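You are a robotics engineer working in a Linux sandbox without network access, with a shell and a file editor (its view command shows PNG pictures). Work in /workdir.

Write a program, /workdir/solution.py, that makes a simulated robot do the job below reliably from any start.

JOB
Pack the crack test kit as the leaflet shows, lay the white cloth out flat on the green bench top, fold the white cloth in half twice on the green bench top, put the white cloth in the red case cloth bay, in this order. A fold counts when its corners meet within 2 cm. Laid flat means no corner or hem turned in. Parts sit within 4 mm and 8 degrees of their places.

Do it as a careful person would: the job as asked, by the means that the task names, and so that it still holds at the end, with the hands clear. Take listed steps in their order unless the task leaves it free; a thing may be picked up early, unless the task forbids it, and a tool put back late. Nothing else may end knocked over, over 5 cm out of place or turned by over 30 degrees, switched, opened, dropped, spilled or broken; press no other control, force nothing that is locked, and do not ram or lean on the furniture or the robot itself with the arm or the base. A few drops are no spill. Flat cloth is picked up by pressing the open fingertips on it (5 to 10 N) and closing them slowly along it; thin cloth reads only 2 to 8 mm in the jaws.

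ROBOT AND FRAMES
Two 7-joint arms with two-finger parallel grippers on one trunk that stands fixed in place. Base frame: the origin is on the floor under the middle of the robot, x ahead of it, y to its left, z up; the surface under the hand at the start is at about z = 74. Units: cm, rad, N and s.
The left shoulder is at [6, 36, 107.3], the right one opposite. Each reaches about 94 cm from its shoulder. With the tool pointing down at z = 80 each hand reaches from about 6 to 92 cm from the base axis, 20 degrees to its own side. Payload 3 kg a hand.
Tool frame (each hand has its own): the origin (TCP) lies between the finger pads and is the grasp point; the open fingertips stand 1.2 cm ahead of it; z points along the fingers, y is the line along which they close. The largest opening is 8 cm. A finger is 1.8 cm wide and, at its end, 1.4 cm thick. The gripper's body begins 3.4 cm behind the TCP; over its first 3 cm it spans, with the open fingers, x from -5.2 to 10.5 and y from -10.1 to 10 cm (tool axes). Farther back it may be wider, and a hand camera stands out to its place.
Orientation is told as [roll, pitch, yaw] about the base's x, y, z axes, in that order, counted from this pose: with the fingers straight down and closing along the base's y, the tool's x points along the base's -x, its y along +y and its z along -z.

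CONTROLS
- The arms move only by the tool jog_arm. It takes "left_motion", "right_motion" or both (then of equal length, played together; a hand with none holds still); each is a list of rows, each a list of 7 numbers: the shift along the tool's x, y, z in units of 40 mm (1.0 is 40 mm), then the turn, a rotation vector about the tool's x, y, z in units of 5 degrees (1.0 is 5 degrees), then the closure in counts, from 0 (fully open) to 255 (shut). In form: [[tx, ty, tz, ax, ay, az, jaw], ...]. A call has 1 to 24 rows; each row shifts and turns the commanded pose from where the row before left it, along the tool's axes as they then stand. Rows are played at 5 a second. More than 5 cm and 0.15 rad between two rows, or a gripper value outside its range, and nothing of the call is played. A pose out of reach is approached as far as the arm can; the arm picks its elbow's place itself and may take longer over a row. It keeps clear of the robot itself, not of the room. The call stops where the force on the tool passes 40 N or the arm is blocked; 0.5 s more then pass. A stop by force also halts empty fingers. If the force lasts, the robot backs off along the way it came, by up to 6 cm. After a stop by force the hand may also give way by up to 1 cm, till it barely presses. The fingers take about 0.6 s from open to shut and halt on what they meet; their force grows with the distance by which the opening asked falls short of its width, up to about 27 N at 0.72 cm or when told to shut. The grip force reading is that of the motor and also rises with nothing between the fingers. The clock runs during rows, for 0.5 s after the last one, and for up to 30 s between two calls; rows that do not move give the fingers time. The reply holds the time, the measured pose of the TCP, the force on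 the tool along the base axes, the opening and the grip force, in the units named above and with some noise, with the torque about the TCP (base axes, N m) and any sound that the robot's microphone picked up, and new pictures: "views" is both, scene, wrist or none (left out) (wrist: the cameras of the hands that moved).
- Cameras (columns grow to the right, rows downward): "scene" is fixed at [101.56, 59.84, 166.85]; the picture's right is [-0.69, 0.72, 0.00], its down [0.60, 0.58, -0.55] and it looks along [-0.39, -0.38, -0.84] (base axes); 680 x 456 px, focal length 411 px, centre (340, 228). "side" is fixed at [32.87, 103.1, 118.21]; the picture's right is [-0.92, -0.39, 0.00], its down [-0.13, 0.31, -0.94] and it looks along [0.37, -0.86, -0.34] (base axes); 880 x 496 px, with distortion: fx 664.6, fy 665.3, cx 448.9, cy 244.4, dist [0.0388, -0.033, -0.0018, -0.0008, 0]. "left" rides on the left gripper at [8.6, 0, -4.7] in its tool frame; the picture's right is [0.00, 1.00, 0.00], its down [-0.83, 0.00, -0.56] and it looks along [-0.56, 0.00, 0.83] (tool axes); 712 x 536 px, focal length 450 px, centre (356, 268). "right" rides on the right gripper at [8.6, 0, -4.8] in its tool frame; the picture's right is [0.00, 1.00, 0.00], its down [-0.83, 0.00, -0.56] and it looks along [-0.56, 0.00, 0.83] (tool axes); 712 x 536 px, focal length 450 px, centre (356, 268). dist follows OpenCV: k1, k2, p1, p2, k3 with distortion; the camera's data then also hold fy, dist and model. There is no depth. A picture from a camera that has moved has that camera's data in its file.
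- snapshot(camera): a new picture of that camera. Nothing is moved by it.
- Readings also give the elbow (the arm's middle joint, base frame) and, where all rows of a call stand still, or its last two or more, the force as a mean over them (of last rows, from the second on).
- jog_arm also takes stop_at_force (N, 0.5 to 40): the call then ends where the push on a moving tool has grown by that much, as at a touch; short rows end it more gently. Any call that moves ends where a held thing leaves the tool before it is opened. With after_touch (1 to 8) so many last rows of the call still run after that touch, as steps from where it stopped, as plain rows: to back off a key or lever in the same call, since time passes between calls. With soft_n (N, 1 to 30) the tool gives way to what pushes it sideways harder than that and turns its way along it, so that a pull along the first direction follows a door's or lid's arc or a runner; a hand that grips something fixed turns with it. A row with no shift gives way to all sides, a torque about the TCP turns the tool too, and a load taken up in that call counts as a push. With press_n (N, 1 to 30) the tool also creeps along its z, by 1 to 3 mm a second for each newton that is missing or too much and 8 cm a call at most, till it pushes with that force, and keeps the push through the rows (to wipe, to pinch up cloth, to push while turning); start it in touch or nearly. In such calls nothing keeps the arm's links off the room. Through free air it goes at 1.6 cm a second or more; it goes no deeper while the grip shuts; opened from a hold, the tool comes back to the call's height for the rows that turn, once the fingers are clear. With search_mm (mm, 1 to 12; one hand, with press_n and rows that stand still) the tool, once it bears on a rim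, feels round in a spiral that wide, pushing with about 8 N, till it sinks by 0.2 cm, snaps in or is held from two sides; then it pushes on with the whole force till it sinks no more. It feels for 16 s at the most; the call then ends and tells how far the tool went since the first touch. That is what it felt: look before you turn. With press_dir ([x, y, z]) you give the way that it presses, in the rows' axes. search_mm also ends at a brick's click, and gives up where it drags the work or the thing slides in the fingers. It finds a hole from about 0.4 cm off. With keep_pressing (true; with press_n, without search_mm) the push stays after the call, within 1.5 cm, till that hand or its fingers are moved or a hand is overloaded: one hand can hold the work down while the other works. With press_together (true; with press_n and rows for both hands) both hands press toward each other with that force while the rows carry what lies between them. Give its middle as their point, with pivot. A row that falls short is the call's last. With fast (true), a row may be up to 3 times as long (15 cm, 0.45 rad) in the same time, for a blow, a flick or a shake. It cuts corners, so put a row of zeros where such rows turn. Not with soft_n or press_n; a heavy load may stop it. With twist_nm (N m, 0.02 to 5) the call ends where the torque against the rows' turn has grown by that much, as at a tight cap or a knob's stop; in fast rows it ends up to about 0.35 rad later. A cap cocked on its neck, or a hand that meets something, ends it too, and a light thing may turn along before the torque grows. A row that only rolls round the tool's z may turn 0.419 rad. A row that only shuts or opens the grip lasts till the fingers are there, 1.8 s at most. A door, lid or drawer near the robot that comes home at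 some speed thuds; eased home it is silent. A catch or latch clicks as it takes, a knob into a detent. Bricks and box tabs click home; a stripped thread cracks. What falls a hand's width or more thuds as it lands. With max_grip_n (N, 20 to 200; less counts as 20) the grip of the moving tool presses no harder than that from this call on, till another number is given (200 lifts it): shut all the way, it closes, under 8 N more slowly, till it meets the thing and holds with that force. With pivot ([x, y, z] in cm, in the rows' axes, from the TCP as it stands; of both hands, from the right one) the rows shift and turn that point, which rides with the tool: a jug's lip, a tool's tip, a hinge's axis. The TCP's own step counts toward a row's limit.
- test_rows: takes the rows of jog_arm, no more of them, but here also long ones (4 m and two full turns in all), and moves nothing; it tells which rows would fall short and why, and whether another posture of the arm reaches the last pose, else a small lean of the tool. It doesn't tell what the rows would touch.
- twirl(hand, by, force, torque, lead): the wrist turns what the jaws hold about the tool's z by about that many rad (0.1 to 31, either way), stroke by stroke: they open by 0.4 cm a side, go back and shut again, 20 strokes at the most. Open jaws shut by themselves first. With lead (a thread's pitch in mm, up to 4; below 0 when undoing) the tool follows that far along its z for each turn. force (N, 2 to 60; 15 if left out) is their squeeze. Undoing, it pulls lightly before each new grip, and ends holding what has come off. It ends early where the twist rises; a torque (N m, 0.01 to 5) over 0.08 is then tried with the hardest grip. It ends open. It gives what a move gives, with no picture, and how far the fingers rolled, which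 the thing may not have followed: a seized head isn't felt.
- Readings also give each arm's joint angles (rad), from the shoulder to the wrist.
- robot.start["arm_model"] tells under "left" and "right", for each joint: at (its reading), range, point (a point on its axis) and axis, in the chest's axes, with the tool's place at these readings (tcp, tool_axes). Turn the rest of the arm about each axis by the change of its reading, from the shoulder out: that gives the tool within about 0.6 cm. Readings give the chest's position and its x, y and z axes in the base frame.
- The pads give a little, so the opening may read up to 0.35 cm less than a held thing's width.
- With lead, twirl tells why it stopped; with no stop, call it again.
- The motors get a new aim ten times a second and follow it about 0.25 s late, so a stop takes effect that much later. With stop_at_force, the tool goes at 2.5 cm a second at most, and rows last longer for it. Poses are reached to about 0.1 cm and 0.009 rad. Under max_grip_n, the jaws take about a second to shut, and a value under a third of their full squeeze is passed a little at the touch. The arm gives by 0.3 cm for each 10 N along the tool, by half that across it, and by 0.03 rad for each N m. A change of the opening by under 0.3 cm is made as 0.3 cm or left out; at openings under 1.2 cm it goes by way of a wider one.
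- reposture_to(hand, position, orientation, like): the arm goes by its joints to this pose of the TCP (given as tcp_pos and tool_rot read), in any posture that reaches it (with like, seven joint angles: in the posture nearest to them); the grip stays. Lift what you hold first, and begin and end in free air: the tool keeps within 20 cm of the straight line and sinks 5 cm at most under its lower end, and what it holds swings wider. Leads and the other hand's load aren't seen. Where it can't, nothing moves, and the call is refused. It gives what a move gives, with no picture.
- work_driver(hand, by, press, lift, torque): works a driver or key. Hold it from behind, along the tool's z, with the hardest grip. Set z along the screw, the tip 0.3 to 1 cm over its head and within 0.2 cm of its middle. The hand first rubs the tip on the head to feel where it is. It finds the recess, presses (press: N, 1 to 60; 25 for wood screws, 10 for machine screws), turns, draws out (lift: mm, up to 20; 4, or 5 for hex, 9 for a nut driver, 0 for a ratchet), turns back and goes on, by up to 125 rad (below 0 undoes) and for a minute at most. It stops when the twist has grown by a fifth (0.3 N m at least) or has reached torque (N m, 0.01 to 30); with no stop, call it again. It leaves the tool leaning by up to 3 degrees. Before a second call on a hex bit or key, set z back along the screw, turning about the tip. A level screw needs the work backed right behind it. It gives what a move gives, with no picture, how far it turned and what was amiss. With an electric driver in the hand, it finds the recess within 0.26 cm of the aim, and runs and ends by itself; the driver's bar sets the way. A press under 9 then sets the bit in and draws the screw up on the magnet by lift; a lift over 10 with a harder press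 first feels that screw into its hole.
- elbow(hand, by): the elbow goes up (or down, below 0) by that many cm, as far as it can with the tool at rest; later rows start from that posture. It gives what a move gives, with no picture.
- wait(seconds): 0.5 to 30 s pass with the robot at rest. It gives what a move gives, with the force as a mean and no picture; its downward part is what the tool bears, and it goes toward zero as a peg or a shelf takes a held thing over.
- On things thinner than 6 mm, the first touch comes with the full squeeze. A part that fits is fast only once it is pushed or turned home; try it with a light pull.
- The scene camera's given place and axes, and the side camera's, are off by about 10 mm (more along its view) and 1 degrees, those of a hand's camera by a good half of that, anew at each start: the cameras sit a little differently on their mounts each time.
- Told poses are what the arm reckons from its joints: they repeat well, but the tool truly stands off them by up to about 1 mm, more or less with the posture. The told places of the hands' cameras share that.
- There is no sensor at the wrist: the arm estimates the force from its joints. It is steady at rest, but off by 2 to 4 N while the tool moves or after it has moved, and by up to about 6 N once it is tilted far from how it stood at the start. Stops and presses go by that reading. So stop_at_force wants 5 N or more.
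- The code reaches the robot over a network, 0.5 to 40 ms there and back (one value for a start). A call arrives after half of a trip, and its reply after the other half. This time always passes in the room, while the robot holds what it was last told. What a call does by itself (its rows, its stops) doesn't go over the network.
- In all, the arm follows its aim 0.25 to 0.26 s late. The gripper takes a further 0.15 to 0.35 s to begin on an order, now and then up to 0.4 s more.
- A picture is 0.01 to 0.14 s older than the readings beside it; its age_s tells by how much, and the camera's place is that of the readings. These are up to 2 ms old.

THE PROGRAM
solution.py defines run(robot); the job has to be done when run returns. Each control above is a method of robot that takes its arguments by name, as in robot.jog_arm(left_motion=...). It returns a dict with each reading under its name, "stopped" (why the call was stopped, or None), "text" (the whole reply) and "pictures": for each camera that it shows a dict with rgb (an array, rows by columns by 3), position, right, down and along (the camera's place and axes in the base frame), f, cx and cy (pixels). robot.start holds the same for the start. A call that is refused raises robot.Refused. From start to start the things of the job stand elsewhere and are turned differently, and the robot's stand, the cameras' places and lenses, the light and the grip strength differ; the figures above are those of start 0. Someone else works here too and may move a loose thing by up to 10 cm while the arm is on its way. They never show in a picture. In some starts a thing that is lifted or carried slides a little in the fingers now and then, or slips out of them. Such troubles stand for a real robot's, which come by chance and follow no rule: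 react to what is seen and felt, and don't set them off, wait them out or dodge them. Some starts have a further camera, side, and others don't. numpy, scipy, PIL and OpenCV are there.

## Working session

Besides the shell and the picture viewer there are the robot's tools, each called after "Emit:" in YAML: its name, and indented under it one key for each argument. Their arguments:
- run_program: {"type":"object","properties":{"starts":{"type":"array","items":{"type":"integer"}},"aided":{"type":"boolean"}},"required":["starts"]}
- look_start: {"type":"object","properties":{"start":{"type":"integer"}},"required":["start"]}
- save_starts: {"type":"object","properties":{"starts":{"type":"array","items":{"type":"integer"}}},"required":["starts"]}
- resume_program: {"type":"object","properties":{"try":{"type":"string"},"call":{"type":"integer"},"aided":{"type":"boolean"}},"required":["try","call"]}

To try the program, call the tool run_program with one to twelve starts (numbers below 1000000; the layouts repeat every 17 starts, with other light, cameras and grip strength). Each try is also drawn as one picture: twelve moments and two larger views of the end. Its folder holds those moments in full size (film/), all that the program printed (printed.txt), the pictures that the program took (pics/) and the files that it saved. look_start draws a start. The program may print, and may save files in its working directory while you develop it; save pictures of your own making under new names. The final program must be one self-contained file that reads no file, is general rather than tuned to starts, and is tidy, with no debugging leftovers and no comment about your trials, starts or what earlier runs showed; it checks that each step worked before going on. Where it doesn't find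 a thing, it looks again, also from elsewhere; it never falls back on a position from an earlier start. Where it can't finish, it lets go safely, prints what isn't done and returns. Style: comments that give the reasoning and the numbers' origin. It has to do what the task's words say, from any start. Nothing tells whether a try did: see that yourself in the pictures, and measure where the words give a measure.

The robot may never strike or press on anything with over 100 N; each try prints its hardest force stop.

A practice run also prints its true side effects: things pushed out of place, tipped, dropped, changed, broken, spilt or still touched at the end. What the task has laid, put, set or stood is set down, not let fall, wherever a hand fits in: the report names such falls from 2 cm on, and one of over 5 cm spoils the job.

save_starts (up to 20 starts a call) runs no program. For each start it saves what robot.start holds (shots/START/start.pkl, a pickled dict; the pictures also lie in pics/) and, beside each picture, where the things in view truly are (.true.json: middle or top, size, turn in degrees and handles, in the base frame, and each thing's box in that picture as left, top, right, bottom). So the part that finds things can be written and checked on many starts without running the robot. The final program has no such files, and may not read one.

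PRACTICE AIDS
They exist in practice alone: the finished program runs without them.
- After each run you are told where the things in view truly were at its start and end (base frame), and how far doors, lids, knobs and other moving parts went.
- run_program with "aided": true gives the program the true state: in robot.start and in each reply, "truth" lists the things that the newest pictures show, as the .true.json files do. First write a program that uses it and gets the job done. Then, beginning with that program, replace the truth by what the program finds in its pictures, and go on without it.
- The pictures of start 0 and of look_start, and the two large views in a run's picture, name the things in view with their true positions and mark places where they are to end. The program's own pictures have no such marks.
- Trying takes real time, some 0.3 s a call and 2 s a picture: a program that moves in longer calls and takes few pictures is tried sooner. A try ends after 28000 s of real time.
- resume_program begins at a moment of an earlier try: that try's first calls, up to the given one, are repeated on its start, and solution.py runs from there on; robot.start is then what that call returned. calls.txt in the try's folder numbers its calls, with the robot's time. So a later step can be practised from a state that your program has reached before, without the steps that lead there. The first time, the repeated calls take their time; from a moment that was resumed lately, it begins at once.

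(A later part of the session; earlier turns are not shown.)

View /workdir/view/a.png

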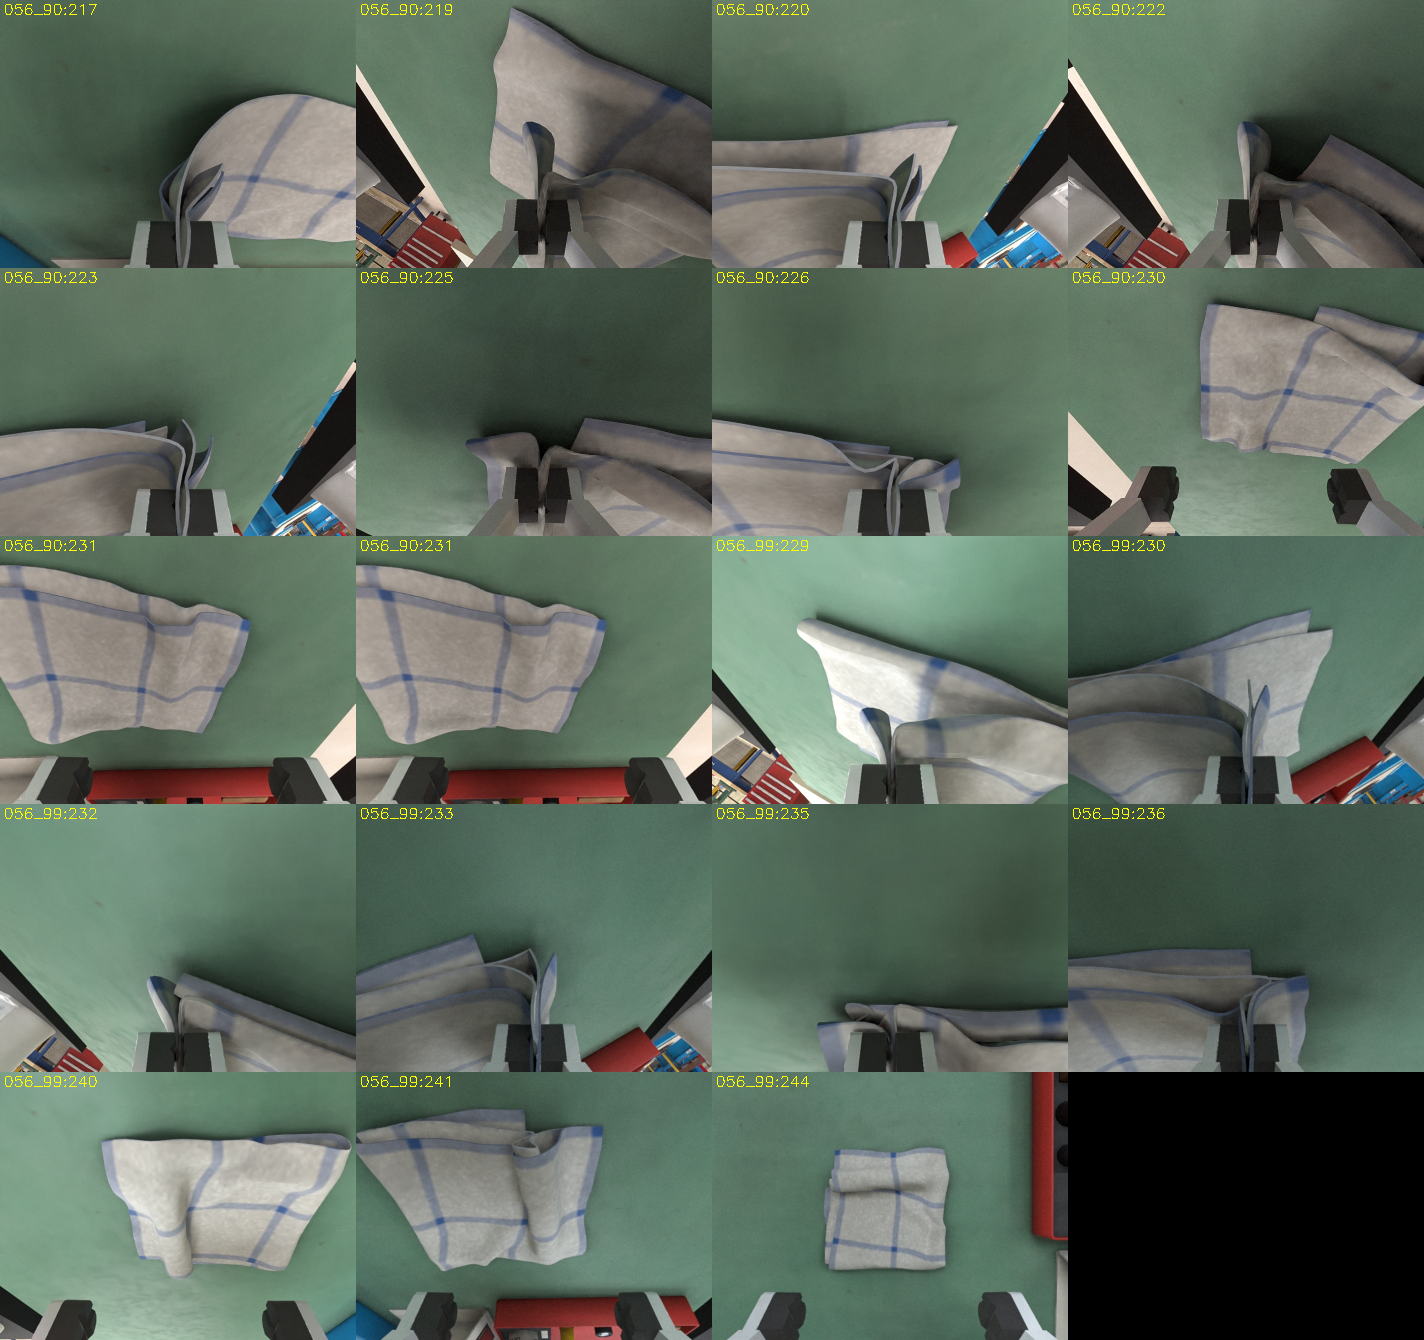

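```bash
cd /workdir && wc -l dev/*.py && cat dev/m8_cloth.py
```

```text
    45 dev/base.py
    23 dev/e_fold1.py
    33 dev/e_lay.py
    27 dev/e_mid.py
    38 dev/e_wipe.py
    27 dev/e_xfold.py
    47 dev/geom.py
    12 dev/logs.py
   174 dev/m1_motion.py
   112 dev/m2_room.py
   169 dev/m3_vision.py
   334 dev/m4_things.py
   157 dev/m5_place.py
   323 dev/m6_pack.py
   127 dev/m7_sheet.py
   597 dev/m8_cloth.py
    33 dev/m9_main.py
    21 dev/o1.py
    16 dev/o2.py
    29 dev/o3.py
    43 dev/o4.py
    31 dev/o5.py
    25 dev/o6.py
    47 dev/off.py
    35 dev/offcal.py
    40 dev/t1.py
    13 dev/t2.py
    57 dev/t_log.py
    32 dev/t_pack.py
    98 dev/t_pack2.py
    92 dev/t_util.py
    15 dev/test_plan.py
    15 dev/x1.py
    46 dev/x_util.py
  2933 total


# ---------------------------------------------------------------- handling the cloth

class Mishap(Exception):
    """The cloth has got away, or an arm was stopped while it held it."""


TOUCH_Z = BENCH_Z + FINGERTIP + 0.3
HOVER_Z = 88.0
# Hands that work less than 20 cm apart are splayed so far, for the wrists to clear each other.
SPLAY = 0.2
# Where the right hand's camera looks for the cloth, from the case's middle.
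CLOTH_VIEWS = [(4, -58), (4, -80), (4, -36), (22, -58)]


def see_cloth(w, hand="right", near=None, distance=50):
    """Looks where the cloth should be, then from other headings and places till all of it is seen."""
    low, high = (w.near_edge + 0.4, w.case.middle[1] - 98.5), (w.near_edge + 60.5, w.case.middle[1] + 10)
    views, places = [], [w.case.xy(offset) for offset in CLOTH_VIEWS]
    xy = places.pop(0) if near is None else near
    for yaw in (0.0, 0.7, -0.7, 0.0, 0.7, -0.7):
        views.append(w.look_at(hand, xy, distance, yaw))
        sheet = Sheet(views, low, high, BENCH_Z + 0.3, [w.case.footprint] + w.leaflet[:1])
        if sheet.whole:
            return sheet
        hand, distance, xy = "right", 50, sheet.middle if sheet.found or not places else places.pop(0)
    raise Unfinished("the cloth is not to be seen")


def leaned(pose, toward):
    """The pose with the fingers swung toward a level vector, by its length in rad."""
    axes = Rotation.from_rotvec(np.cross(at(toward, 0), UP)).as_matrix() @ pose.axes
    roll, pitch, yaw = Rotation.from_matrix(axes @ TOOL_DOWN).as_euler("xyz")
    return pose.but(yaw=pose.yaw + wrap(yaw - pose.yaw), tilt=-pitch, roll=roll)


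def within_reach(hand, pose):
    """The pose with the fingers swung outward where the arm is too short, and inward where it is too close."""
    outward = unit(pose.p[:2] - SHOULDER[hand][:2])
    options = [leaned(pose, outward * lean) for lean in sorted(np.arange(-0.7, 0.46, 0.05), key=abs)]
    return options[np.argmax(np.minimum(Postures(hand, options).elbow_spare, 0.5))]


def level_reach(hand, pose):
    """The same by tilting as far as that will do, so that both fingertips stay equally high."""
    options = [pose.but(tilt=pose.tilt + tilt) for tilt in np.arange(0, 0.46, 0.05)]
    return within_reach(hand, options[np.argmax(np.minimum(Postures(hand, options).elbow_spare, 0.7))])


def facing(middle, z, span, angle=0.0, lean=0.0, splay=0.0, turns=(0.0, 0.0), reach=within_reach):
    """Both hands shut, span apart and facing each other, the fingers closing along the heading angle.
    They lean toward that heading, are splayed so that the wrists stand apart, and turned each by its own."""
    poses = {}
    for hand, side, turn in zip(HANDS, (1, -1), turns):
        pose = Pose(at(middle + side * span / 2 * left_of(heading(angle)), z), angle - side * math.pi / 2 + turn, splay, gap=0.0)
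        poses[hand] = reach(hand, leaned(pose, lean * heading(angle)))
    return poses


def opened(poses, gap):
    return {hand: pose.but(gap=gap) for hand, pose in poses.items()}


def shifted(poses, by):
    return {hand: pose.moved(np.array(by)) for hand, pose in poses.items()}


def paths(stations):
    return {hand: [poses[hand] for poses in stations] for hand in stations[0]}


def carry(w, stations, step, **options):
    """Takes the hands that hold the cloth through these poses."""
    stopped = w.arms.play(paths(stations), step=step, **options)
    if (stopped and "stop_at_force" not in options) or min(map(w.arms.width, stations[0])) < 0.05:
        raise Mishap(stopped)
    return stopped


def close_up(w, view, xy, z=BENCH_Z + 0.2):
    """The cloth within 7 cm of xy."""
    return Sheet([view], np.maximum(xy - 7, (w.near_edge + 0.3, -999)), xy + 7, z)


def hover(w, sheet, poses):
    """Brings the hands over these poses. Returns what each sees of the cloth under it, or None where
    one was stopped or the cloth has been moved since it was seen."""
    for hand in HANDS:
        if hand not in poses or w.arms.twist(hand) > 1.0:
            w.park(hand)
    for hand in reversed(HANDS):
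        if hand in poses and w.travel(hand, poses[hand].at_height(HOVER_Z)):
            return None
    seen, spots = {}, sheet.inner_spots(1.0)
    for hand, pose in poses.items():
        view, near = w.look(hand), spots[np.linalg.norm(spots - pose.p[:2], axis=1) < 18]
        if view.read(view.project(np.c_[near, np.full(len(near), BENCH_Z + 0.3)]), "bench").sum() > 12:
            return None
        seen[hand] = close_up(w, view, pose.p[:2])
    return seen


def press(w, poses, force):
    """Sets the fingertips on the cloth. The push takes about 2 s to build up; before that the pads slide."""
    arms = w.arms
    if arms.play({hand: [pose.moved(UP * 2.4)] for hand, pose in poses.items()}):
        return False
    arms.play({hand: [pose.moved(UP * 0.6)] for hand, pose in poses.items()}, step=0.7)
    return not arms.play({hand: [arms.aim[hand]] * 13 for hand in poses}, press_n=force)


def withdraw(w, hands):
    w.arms.play({hand: [w.arms.aim[hand].at_height(max(w.arms.aim[hand].p[2], HOVER_Z))] for hand in hands})


def slide(w, sheet, hand, pose, shift, turn):
    """Slides the cloth under the fingertips. It grips itself better than the bench, so its layers keep together."""
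    if hover(w, sheet, {hand: pose}) and press(w, {hand: pose}, 6):
        start = w.arms.aim[hand]
        w.arms.move(hand, start.but(p=start.p + at(shift, 0), yaw=start.yaw + turn), step=1.0, turn=0.1, press_n=6)
    withdraw(w, [hand])


def unpinch(w, poses, shifts=None):
    """Sets pinched cloth down and opens the fingers while they press on it, which draws the pleat flat."""
    arms, shifts = w.arms, shifts or dict.fromkeys(poses, np.zeros(3))
    arms.play({hand: [pose.moved(UP * 0.2).but(gap=0.0)] for hand, pose in poses.items()}, step=0.7)
    rows, shares = {}, np.clip(np.arange(-7, 16) / 12, 0, 1)
    for hand, pose in poses.items():
        start, width = arms.aim[hand], arms.width(hand)
        # The fingers begin about one row after the arm, so they are told one row earlier.
        rows[hand] = [start.moved(way * shifts[hand]).but(gap=share and width + share * (pose.gap - width)) for way, share in zip(shares, shares[1:])]
    arms.play(rows, step=9.0, press_n=7)
    withdraw(w, poses)


def pinch(w, poses, force):
    """Pinches up the cloth, with one hand or both. Returns the hands that missed it; if any did, it is left lying."""
    arms = w.arms
    if not press(w, poses, force):
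        withdraw(w, poses)
        return list(poses)
    for _ in range(3):
        # A pleat that buckles between the pads reads as a thing that left them, which ends the call.
        gaps = list(np.arange(max(arms.aim[hand].gap for hand in poses) - 0.5, 1.7, -1.0)) + [0.0, 0.0]
        stopped = arms.play({hand: [arms.aim[hand].but(gap=min(gap, arms.aim[hand].gap)) for gap in gaps] for hand in poses}, press_n=force)
        if not stopped or "40 N" in stopped:
            break
        for hand in poses:
            arms.aim[hand] = arms.aim[hand].but(gap=arms.width(hand))
    arms.play({hand: [arms.aim[hand].at_height(TOUCH_Z + 2.3).but(gap=0.0)] for hand in poses}, step=1.0)
    missed = [hand for hand in poses if arms.width(hand) < 0.08]
    if missed:
        unpinch(w, poses)
    return missed


def drop_over_bench(w):
    """After a mishap: what still hangs in a hand is brought over the bench and laid down drawn out."""
    arms, middle = w.arms, np.array([w.near_edge + 12, w.case.middle[1] - 50])
    holding = [hand for hand in HANDS if arms.width(hand) > 0.05 and arms.aim[hand].gap == 0]
    for hand in HANDS:
        if hand not in holding:
            arms.set_gap(hand, 8.0)
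            w.park(hand)
    if len(holding) == 2:
        span = np.linalg.norm(arms.aim["left"].p - arms.aim["right"].p)
        stations = [facing(middle, 114, span), facing(middle + [22, 0], TOUCH_Z + 2, span)]
    else:
        stations = [{hand: within_reach(hand, arms.aim[hand].but(p=at(xy, z), tilt=0.0, roll=0.0)) for hand in holding}
                    for xy, z in ((arms.aim[holding[0]].p, 114), (middle, 120), (middle + [22, 8], TOUCH_Z + 2))] if holding else []
    if holding:
        arms.play(paths(stations), step=2.0)
        arms.play({hand: [arms.aim[hand].but(gap=8.0)] for hand in holding})
        withdraw(w, holding)


# ---------------------------------------------------------------- laying it flat

# Rumpled cloth buckles between fingers 3 cm apart, which fit on a narrow strip; flat cloth needs 5 cm.
NARROW, WIDE = 3.0, 5.0


def corner_pinch(corner, partner, diagonal, gap):
    """The pinch on a corner, facing the other corner. It closes along the diagonal or along the side hem;
    a corner that will not buckle one way does so the other. The outer pad stands on the very corner."""
    shared, side = sorted(corner.legs, key=lambda leg: -leg @ (partner.xy - corner.xy))
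    inward = unit(side + shared) if diagonal else side
    across = left_of(inward) * np.sign(left_of(inward) @ shared)
    depth = (1.3 if diagonal else 0.9) + gap / 2 + 0.4 * (gap - NARROW)
    return Pose(at(corner.xy + depth * inward + (0 if diagonal else 1.1) * across, TOUCH_Z), bearing_of(across), gap=gap)


def usable(w, hand, poses, spare, room):
    postures = Postures(hand, poses)
    return (postures.spare > spare) & (postures.clearance(w.obstacles()) > room)


def slid(xy, centre, shift, turn):
    return centre + shift + (xy - centre) @ turn_z(turn)[:2, :2].T


def is_open(sheet):
    """Whether the cloth is spread out, but for pleats and turned tips."""
    return sheet.area > 0.85 * CLOTH_SIDE ** 2


def far_corners(sheet):
    """Of an open cloth, left and right. One whose tip is turned in counts from its crease."""
    near_left, near_right, far_right, far_left = sheet.quad(0.0)[0]
    pair = []
    for xy, ends in ((far_left, (far_right, near_left)), (far_right, (far_left, near_right))):
        legs, blunt = tuple(unit(end - xy) for end in ends), np.linalg.norm(sheet.outline - xy, axis=1).min()
        pair.append(Corner(xy + max(blunt - 0.6, 0) * unit(sum(legs)), legs, 0.0))
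    return pair


def plan_pinches(w, sheet, pair, styles):
    """The least slide of the cloth after which the hands can pinch this pair of corners, left and right.
    Returns (cost, shift, turn, the pinches as the cloth now lies), or None."""
    line = bearing_of(pair[0].xy - pair[1].xy) - math.pi / 2
    pinches = {hand: corner_pinch(corner, partner, *styles[hand]) for hand, corner, partner in zip(HANDS, pair, pair[::-1])}
    spots, moves = sheet.inner_spots(0.3)[::5], []
    # Rumpled cloth is stiff enough to be turned by the fingertips; open cloth would wrinkle.
    for turn in [0.0] if is_open(sheet) else np.arange(-4, 5) * 0.35:
        # Hands on a line more than 0.9 rad from the shoulders' line would cross the arms.
        if abs(wrap(line + turn)) < 0.9:
            shifts = lattice(np.arange(-30, 31, 2.0), np.arange(-36, 45, 2.0))
            places = slid(spots, sheet.middle, shifts[:, None], turn)
            on_bench = (places[..., 0] > w.near_edge) & (places[..., 0] < w.near_edge + 61) & (places[..., 1] > w.case.middle[1] - 99)
            places = np.concatenate([places, np.full(places.shape[:2] + (1,), BENCH_Z)], -1)
            free = np.min([column.distance(places).min(1) for column in [w.case.footprint] + w.leaflet[:1]], axis=0) > 2
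            moves += [(np.linalg.norm(shift) + 30 * abs(turn), shift, turn) for shift, fine in zip(shifts, free & (on_bench.mean(1) > 0.9))
                      if fine or not (turn or shift.any())]
    moves.sort(key=lambda move: move[0])
    for first in range(0, len(moves), 200):
        some = moves[first:first + 200]
        # A slide aims well inside the limits, since it is not exact.
        slack, fine = np.array([1.5 * (cost > 0) for cost, _, _ in some]), True
        for hand, side in zip(HANDS, (1, -1)):
            pose = pinches[hand]
            poses = [pose.but(p=at(slid(pose.p[:2], sheet.middle, shift, turn), TOUCH_Z), yaw=wrap(pose.yaw + turn + side * math.pi / 2) - side * math.pi / 2)
                     for _, shift, turn in some]
            fine &= usable(w, hand, poses, 0.5 + slack, 0.5 + slack * 0.5) & (np.array([q.p[0] for q in poses]) > w.near_edge + 3 + slack)
        if fine.any():
            return (*some[fine.argmax()], pinches)
    return None


def plan_lift(w, sheet, shunned, styles):
    """Chooses two corners that seem to share a hem; those near the shunned spots have been tried in vain.
    They are to lie on the cloth's far side: taken from the near side, their tips would end turned over."""
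    corners, pairs = far_corners(sheet) if is_open(sheet) else sheet.corners()[:6], []
    for a in corners:
        for b in corners:
            line = b.xy - a.xy
            astray = sum(1 - max(leg @ unit(line) * way for leg in corner.legs) for corner, way in ((a, 1), (b, -1)))
            if 14 < np.linalg.norm(line) < CLOTH_SIDE + 1.5 and (a.xy - sheet.middle) @ left_of(line) > 0:
                vain = sum(np.linalg.norm(corner.xy - xy) < 3 for corner in (a, b) for xy in shunned)
                pairs.append((a.doubt + b.doubt + 2 * astray + 0.3 * vain, (a, b)))
    best = None
    for doubt, pair in sorted(pairs, key=lambda option: option[0]):
        if best and doubt > best[0]:
            break
        plan = plan_pinches(w, sheet, pair, styles)
        if plan and (not best or doubt + 0.02 * plan[0] < best[0]):
            best = (doubt + 0.02 * plan[0], *plan[1:])
    if not best:
        raise Unfinished("no two corners of the cloth can be got at")
    return best[1:]


def slide_whole(w, sheet, shift, turn):
    """Slides the cloth by a spot on its leading side, so that it is pulled rather than pushed."""
    spots = sheet.inner_spots(2.0)
    lead = sheet.middle + 10 * unit(shift) / (1 + 5 * abs(turn))
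    spots, options = spots[np.argsort(np.linalg.norm(spots - lead, axis=1))[:60]], []
    for hand in HANDS:
        starts = [Pose(at(xy, TOUCH_Z), yaw, gap=7.0) for xy in spots for yaw in np.arange(-1.8, 1.81, 0.3)]
        ends = [q.but(p=at(slid(q.p[:2], sheet.middle, shift, turn), TOUCH_Z), yaw=q.yaw + turn) for q in starts]
        tips = np.array([[q.p[:2] + side * 4.2 * left_of(heading(q.yaw)) for side in (-1, 1)] for q in starts])
< truncated lines 319-365 >
...an = arms.aim["left"].p[1] - arms.aim["right"].p[1]
    span -= 0.7
    note("span", span, taut, end)
    outward, down = dict(zip(HANDS, map(heading, turns))), held(end, TOUCH_Z, span, reach=lambda hand, pose: pose)

    def landing(ahead, out, height, lean):
        return {hand: level_reach(hand, leaned(pose.moved(at([ahead, 0] + out * outward[hand], height)), lean * outward[hand]))
                for hand, pose in down.items()}

    # The tips that stick out under the fingers roll under if they touch while hanging straight, so they are swung
    # outward. The way in is shallow, since slack left by a steep one would stay as a pleat along the hem.
    shorter, back = max(gap for _, gap in styles.values()) - NARROW, VAR["back"].pop(0)
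    note("back", back)
    carry(w, [held(x, z - shorter, span) for x, z in ((-3.2, 114), (-3.2, 105), (11.5, 103), (0.62 * end, 75.2 + 0.44 * end))]
          + [landing(-5, 0, 2.6, 0.45)], 2.0)
    carry(w, [landing(0, 0, 1.0 + back / 2, 0.45)], 1.0)
    peek(w, "over", HANDS)
    carry(w, [landing(0, 0.8 - back, 0.4, 0.0)], 0.8)
    peek(w, "down", HANDS)
    unpinch(w, {hand: pose.but(gap=styles[hand][1] + 0.6) for hand, pose in landing(0, 0.8 - back, 0, 0).items()},
            {hand: at((styles[hand][1] / 2 + 1 + back) * outward[hand], 0) for hand in HANDS})
    return np.array([edge + end - 13, y])


def smooth(w, sheet):
    """Strokes the cloth out over each far corner while the other hand holds its middle down. That draws out
    pleats, and then the finger slips on the taut cloth."""
    corners, angle = sheet.quad(0.0)
    for hand, side, corner in zip(HANDS, (1, -1), corners[[3, 2]]):
        out, other = unit(corner - corners.mean(0)), OTHER[hand]
        ends = [level_reach(hand, Pose(at(corner + 0.5 * out, TOUCH_Z), angle - side * turn, gap=0.0)) for turn in np.arange(0.8, -0.9, -0.4)]
        postures = Postures(hand, ends)
        end = ends[np.argmax(np.minimum(postures.clearance(w.obstacles()), 2.0) + np.minimum(postures.spare, 0.0))]
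        poses = {hand: end.moved(at(-10 * out, 0)),
                 other: Pose(at(corners.mean(0) - 4 * out, TOUCH_Z), angle + side * math.pi / 2, gap=0.0)}
        if hover(w, sheet, poses) and press(w, poses, 5):
            w.arms.play({hand: [w.arms.aim[hand].moved(at(10 * out, 0))], other: [w.arms.aim[other]]}, step=0.7, press_n=5)
        withdraw(w, HANDS)
        peek(w, "stroked", (hand,))


def is_flat(sheet):
    """The hems are a little wavy and the corners round; a tip that is turned in blunts its corner by 1.3 cm or more."""
    short, _, blunt = sheet.misfit(0.0, CLOTH_SIDE, CLOTH_SIDE)
    return sheet.area > 0.965 * CLOTH_SIDE ** 2 and short < 1.2 and blunt < 1.05


def overhangs(w, sheet):
    return (sheet.outline[:, 0] < w.near_edge + 0.9).sum() * CELL > 4


def lay_flat(w):
    """Returns the cloth as seen lying flat."""
    near, shunned, styles, spreads, strokes = None, [], {"left": (True, NARROW), "right": (False, NARROW)}, 0, 0
    for _ in range(20):
        sheet = see_cloth(w, near=near)
        near = sheet.middle
        note_cloth("seen")
        if spreads and overhangs(w, sheet) and not shunned and sheet.outline[:, 0].max() < w.near_edge + CLOTH_SIDE + 6:
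            shift, turn = np.array([max(w.near_edge + CLOTH_SIDE + 3 - sheet.outline[:, 0].max(), 3.0), 0.0]), 0.0
        elif is_flat(sheet):
            return sheet
        elif is_open(sheet) and strokes < 2 * spreads:
            smooth(w, sheet)
            strokes += 1
            continue
        else:
            shift, turn, pinches = plan_lift(w, sheet, shunned, styles)
        if turn or shift.any():
            slide_whole(w, sheet, shift, turn)
            near = near + shift
            continue
        pinches = {hand: pose.but(yaw=wrap(pose.yaw + side * math.pi / 2) - side * math.pi / 2) for (hand, pose), side in zip(pinches.items(), (1, -1))}
        if hover(w, sheet, pinches):
            missed = pinch(w, pinches, 12 if any(gap == WIDE for _, gap in styles.values()) else 7)
            for hand in missed:
                diagonal, gap = styles[hand]
                shunned.append(pinches[hand].p[:2])
                styles[hand] = (diagonal != (gap == WIDE), WIDE)
            if not missed:
                near, shunned, styles, spreads = spread(w, styles), [], dict.fromkeys(HANDS, (True, WIDE)), spreads + 1
    raise Unfinished("the cloth does not lie flat")


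# ---------------------------------------------------------------- folding

def pinch_middle_line(w, sheet):
    """Pinches both ends of the flat cloth's middle line. Returns whether both hands hold it."""
    corners, angle = sheet.quad(0.0)
    near_left, near_right, far_right, far_left = corners
    ahead, inward = heading(angle), -left_of(heading(angle))
    spots = {"left": (near_left + far_left) / 2 + 1.6 * inward, "right": (near_right + far_right) / 2 - 1.6 * inward}
    poses = {hand: level_reach(hand, Pose(at(spots[hand], TOUCH_Z), angle - side * math.pi / 2, gap=WIDE)) for hand, side in zip(HANDS, (1, -1))}
    seen = hover(w, sheet, poses)
    if not seen:
        return False
    # A stripe marks the middle line better than the outline does. Its middle is half way along a blue hem,
    # and 0.6 cm past half way along a plain one, counted from that hem's blue end.
    blue = [sheet.read(sheet.blue, np.linspace(a, b, 40)[4:-4] + STRIPE / 2 * left_of(unit(b - a))).mean() for a, b in zip(corners, np.roll(corners, -1, 0))]
    for hand, side in zip(HANDS, (1, -1)):
        plain = side * (blue[3] - blue[1]) < 0
        error = seen[hand].stripe(spots[hand] + 0.4 * side * inward, ahead) + math.copysign(0.6 * plain, blue[2] - blue[0])
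        poses[hand] = poses[hand].moved(at(error * ahead, 0))
    return not pinch(w, poses, 12)


def fold_to_strip(w, sheet):
    """The cloth is lifted by its middle line, so that the halves hang with their corners together, and wiped
    over the bench's edge. Returns the strip as seen, its crease on the far side."""
    arms, edge, y = w.arms, w.near_edge, w.case.middle[1] - 45
    for _ in range(4):
        if pinch_middle_line(w, sheet):
            break
        sheet = see_cloth(w, near=sheet.middle)
        if not is_flat(sheet):
            raise Mishap("the cloth no longer lies flat")
    else:
        raise Mishap("the first fold was not pinched")
    left, right = (arms.aim[hand].p[:2] for hand in HANDS)
    span = np.linalg.norm(left - right)
    # Fingers that point back let the cloth trail without a kink, and keep the wrists off the shoulders.
    end = min(28.0, 70.0 - edge)
    way = [facing(np.array([edge + x, y]), z, span, lean=-0.4)
           for x, z in ((-1.7, 95), (-1.7, 83), (3.8, 77.5), (18, 76.9), (end, 76.9), (end + 3, 77.2), (end + 5, 79.4))]
    carry(w, [facing((left + right) / 2, 95, span, bearing_of(left - right) - math.pi / 2), way[0]], 2.0)
    carry(w, way[1:5], 1.5)
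    # The pinched ridge is let go and pushed over by the rear fingers.
    arms.play(paths([opened(poses, 2.6) for poses in (way[4], way[4], way[5], way[6])]), step=0.8)
    withdraw(w, HANDS)
    return see_cloth(w, near=np.array([edge + 20, y]), distance=42)


# In the second fold the hands stand 1.7 cm inside the strip's sides, and the pads' middles 1.6 and 9.2 cm from
# its end: only so wide a pinch, pressed with 20 N, makes the lower layer buckle along with the upper one.
SPAN, OUTER_PAD, INNER_PAD = CLOTH_SIDE / 2 - 2 * 1.7, 1.6, 9.2
END_GAP = INNER_PAD - OUTER_PAD - 1.4
# Towed 7.5 cm over the bench, the rest of the strip trails almost straight behind the fingers.
TRAIL = CLOTH_SIDE - INNER_PAD - 1.5


def over_strip(corner, angle, ahead, height, lean=0.0):
    """Both hands over the strip that runs from this near right corner toward the heading angle."""
    middle = corner + ahead * heading(angle) + CLOTH_SIDE / 4 * left_of(heading(angle))
    return facing(middle, TOUCH_Z + height, SPAN, angle, lean, SPLAY, reach=level_reach)


def folding_place(w):
    """Where the strip's near right corner is to lie: 43 cm or more from the shoulders, as an arm cannot
    gauge its push closer in, and as far left as case and leaflet leave room for the left arm."""
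    def room(corner):
        poses = [over_strip(corner, 0.0, ahead, height)["left"] for ahead, height in ((3, 0), (19, 9), (TRAIL, 7.2))]
        return min(Postures("left", poses).clearance(w.obstacles()).min(), 2.5)

    return max((np.array([max(w.near_edge + 4, 49.0), w.case.middle[1] - y]) for y in range(48, 60)), key=room)


def pinch_end(w, sheet, angle):
    """Pinches the strip's near end. Returns whether both hands hold both layers."""
    ahead, right, depth = heading(angle), -left_of(heading(angle)), (INNER_PAD + OUTER_PAD) / 2
    corner = sheet.quad(angle)[0][1]
    poses = opened(over_strip(corner, angle, depth, 0), END_GAP)
    seen = hover(w, sheet, poses)
    if not seen:
        return False
    sideways = seen["right"].edge(corner + depth * ahead, right)
    for hand, pose in poses.items():
        poses[hand] = pose.moved(at(sideways * right - seen[hand].edge(pose.p[:2] - depth * ahead + (hand == "left") * right, -ahead) * ahead, 0))
    note_cloth("before")
    if pinch(w, poses, 20):
        return False
    peek(w, "pinched", HANDS); note("widths", *map(w.arms.width, HANDS))
    # One doubled layer reads up to 0.3 cm in the jaws.
    if min(map(w.arms.width, HANDS)) > 0.31:
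        return True
    unpinch(w, poses)
    return False


def see_near_end(w, corner, angle):
    """The near right corner and the heading of the strip that lies under the hands, as their cameras see it."""
    ahead, left = heading(angle), left_of(heading(angle))
    seen = {hand: close_up(w, w.look(hand), corner + across * left) for hand, across in zip(HANDS, (14, 2))}
    ends = {hand: -seen[hand].edge(corner + across * left, -ahead) for hand, across in zip(HANDS, (14, 2))}
    corner = corner + ends["right"] * ahead
    corner = corner - seen["right"].edge(corner + 1.5 * ahead, -left) * left
    note("near end", corner, angle, ends); note_cloth("near end")
    return corner, angle + np.clip((ends["right"] - ends["left"]) / 12, -0.05, 0.05)


def fold_to_square(w, sheet):
    """A pinched end keeps its direction, so one that is simply carried over ends turned back as a flap. Hence the
    strip is taken by its near end, wiped over the bench's edge so that it lies behind the hands, and that end is
    brought back onto the other. Returns the square as seen, the second crease far and the first on the left."""
    place, angle = folding_place(w), -math.pi / 2
    for _ in range(7):
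        corners, angle = sheet.quad(angle)
        middle = corners.mean(0)
        if abs(angle) > 0.2 or np.linalg.norm(corners[1] - place) > 3:
            goal = place + (CLOTH_SIDE / 2, CLOTH_SIDE / 4)
            slide(w, sheet, "right", Pose(at(middle, TOUCH_Z), angle + math.pi / 2), goal - middle, -angle)
            middle, angle = goal, 0.0
        elif pinch_end(w, sheet, angle):
            break
        sheet = see_cloth(w, near=middle, distance=44)
    else:
        raise Mishap("the second fold was not pinched")
    edge, length = np.array([w.near_edge, place[1]]), CLOTH_SIDE - INNER_PAD
    carry(w, [over_strip(corners[1], angle, 8, 14)] + [over_strip(edge, 0.0, -3.2, length + up) for up in (2.2, -3.8)], 2.2)
    peek(w, "hanging")
    carry(w, [over_strip(edge, 0.0, x, height) for x, height in ((10, length - 5), (20, 14))] + [over_strip(place, 0.0, TRAIL, 7.2)], 1.8)
    peek(w, "laid")
    carry(w, [over_strip(place, 0.0, x, height, lean) for x, height, lean in ((19, 9, 0.0), (9.5, 6, -0.45))], 1.5)
    corner, angle = see_near_end(w, place, 0.0)
    # The tips touch down on the end below while the fingers draw back from them, which lays them out. The near
    # finger then pins all four corners while the far one opens and pushes the pleat out into the crease.
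    landing = OUTER_PAD + 0.7 + w.arms.width("right") / 2
    carry(w, [over_strip(corner, angle, landing - VAR["over"], 3.0, -0.45)], 1.0)
    peek(w, "landing", HANDS)
    carry(w, [over_strip(corner, angle, landing, 0.9)], 0.6)
    peek(w, "landed", HANDS)
    unpinch(w, opened(over_strip(corner, angle, landing, 0.5), END_GAP + 1), dict.fromkeys(HANDS, at((END_GAP / 2 + 0.1) * heading(angle), 0)))
    peek(w, "released", HANDS)
    return see_cloth(w, near=corner + CLOTH_SIDE / 4 * (heading(angle) + left_of(heading(angle))), distance=36)


# ---------------------------------------------------------------- into the bay

def see_in_bay(w):
    views = [w.look_at("left", w.case.xy(Case.BAY), 36, yaw) for yaw in (0.0, -0.8)]
    return Sheet(views, w.case.middle - [21, 24], w.case.middle + [7.5, 21], Case.FLOOR + 0.7)


def put_in_bay(w, sheet):
    """Hanging from one point the square would fall into pleats. So it is turned with its second crease
    toward the case, taken by that crease and drawn low over the case's right wall."""
    arms, case, off = w.arms, w.case, VAR["off"]
    slant = max(off / 9.25 * 0.8, 0.08)
    way = [(-4.3 + off + (y - 11.6) * slant - 1.8 * min(1, (11.6 - y) / 14) * (off < 1), y, z) for y, z in ((-28, 78), (-20, 85), (-9, 85), (-2, 81.5), (5, 79), (11.6, 77.3))]
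    before, ahead, angle = case.xy((max(way[0][0] - off, -11.5), -38)), case.yaw + math.pi / 2, 0.0
    for gap, inside in [(4.2, 3.4)] * 4:
        corners, angle = sheet.quad(angle)
        middle = corners.mean(0)
        if np.linalg.norm(middle - before) > 3 or abs(angle - ahead) > 0.15:
            slide(w, sheet, "right", Pose(at(middle, TOUCH_Z + 0.3), angle), before - middle, ahead - angle)
            sheet, angle = see_cloth(w, "left", before, 36), ahead
            note_cloth("turned")
            corners, angle = sheet.quad(angle)
        # One finger stands on the bench as a wall; the other rolls the crease against it.
        crease = (corners[2] + corners[3]) / 2 - off * left_of(heading(angle))
        grasp = {"left": Pose(at(crease + (gap / 2 - inside) * heading(angle), TOUCH_Z + 0.3), angle - math.pi / 2, gap=gap)}
        if hover(w, sheet, grasp) and not pinch(w, grasp, 10):
            break
        sheet = see_cloth(w, "left", before, 36)
    else:
        raise Mishap("the crease was not pinched")
    carry(w, [{"left": Pose(at(case.xy((x, y)), z), case.yaw, gap=0.0)} for x, y, z in way], 1.2)
    arms.set_gap("left", 2.6)
    withdraw(w, ["left"])
    bay = case.xy(Case.BAY)
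    for _ in range(3):
        sheet = see_in_bay(w)
        if not sheet.found:
            break
        if (np.abs((sheet.outline - bay) @ turn_z(case.yaw)[:2, :2]) < Case.BAY_HALF).all():
            return sheet
        note_cloth("dropped")
        corners, angle = sheet.quad(ahead)
        slide(w, sheet, "left", Pose(at(corners.mean(0), TOUCH_Z + 0.6), angle - math.pi / 2), bay - corners.mean(0), ahead - angle)
    raise Unfinished("the cloth does not lie within the bay")
```

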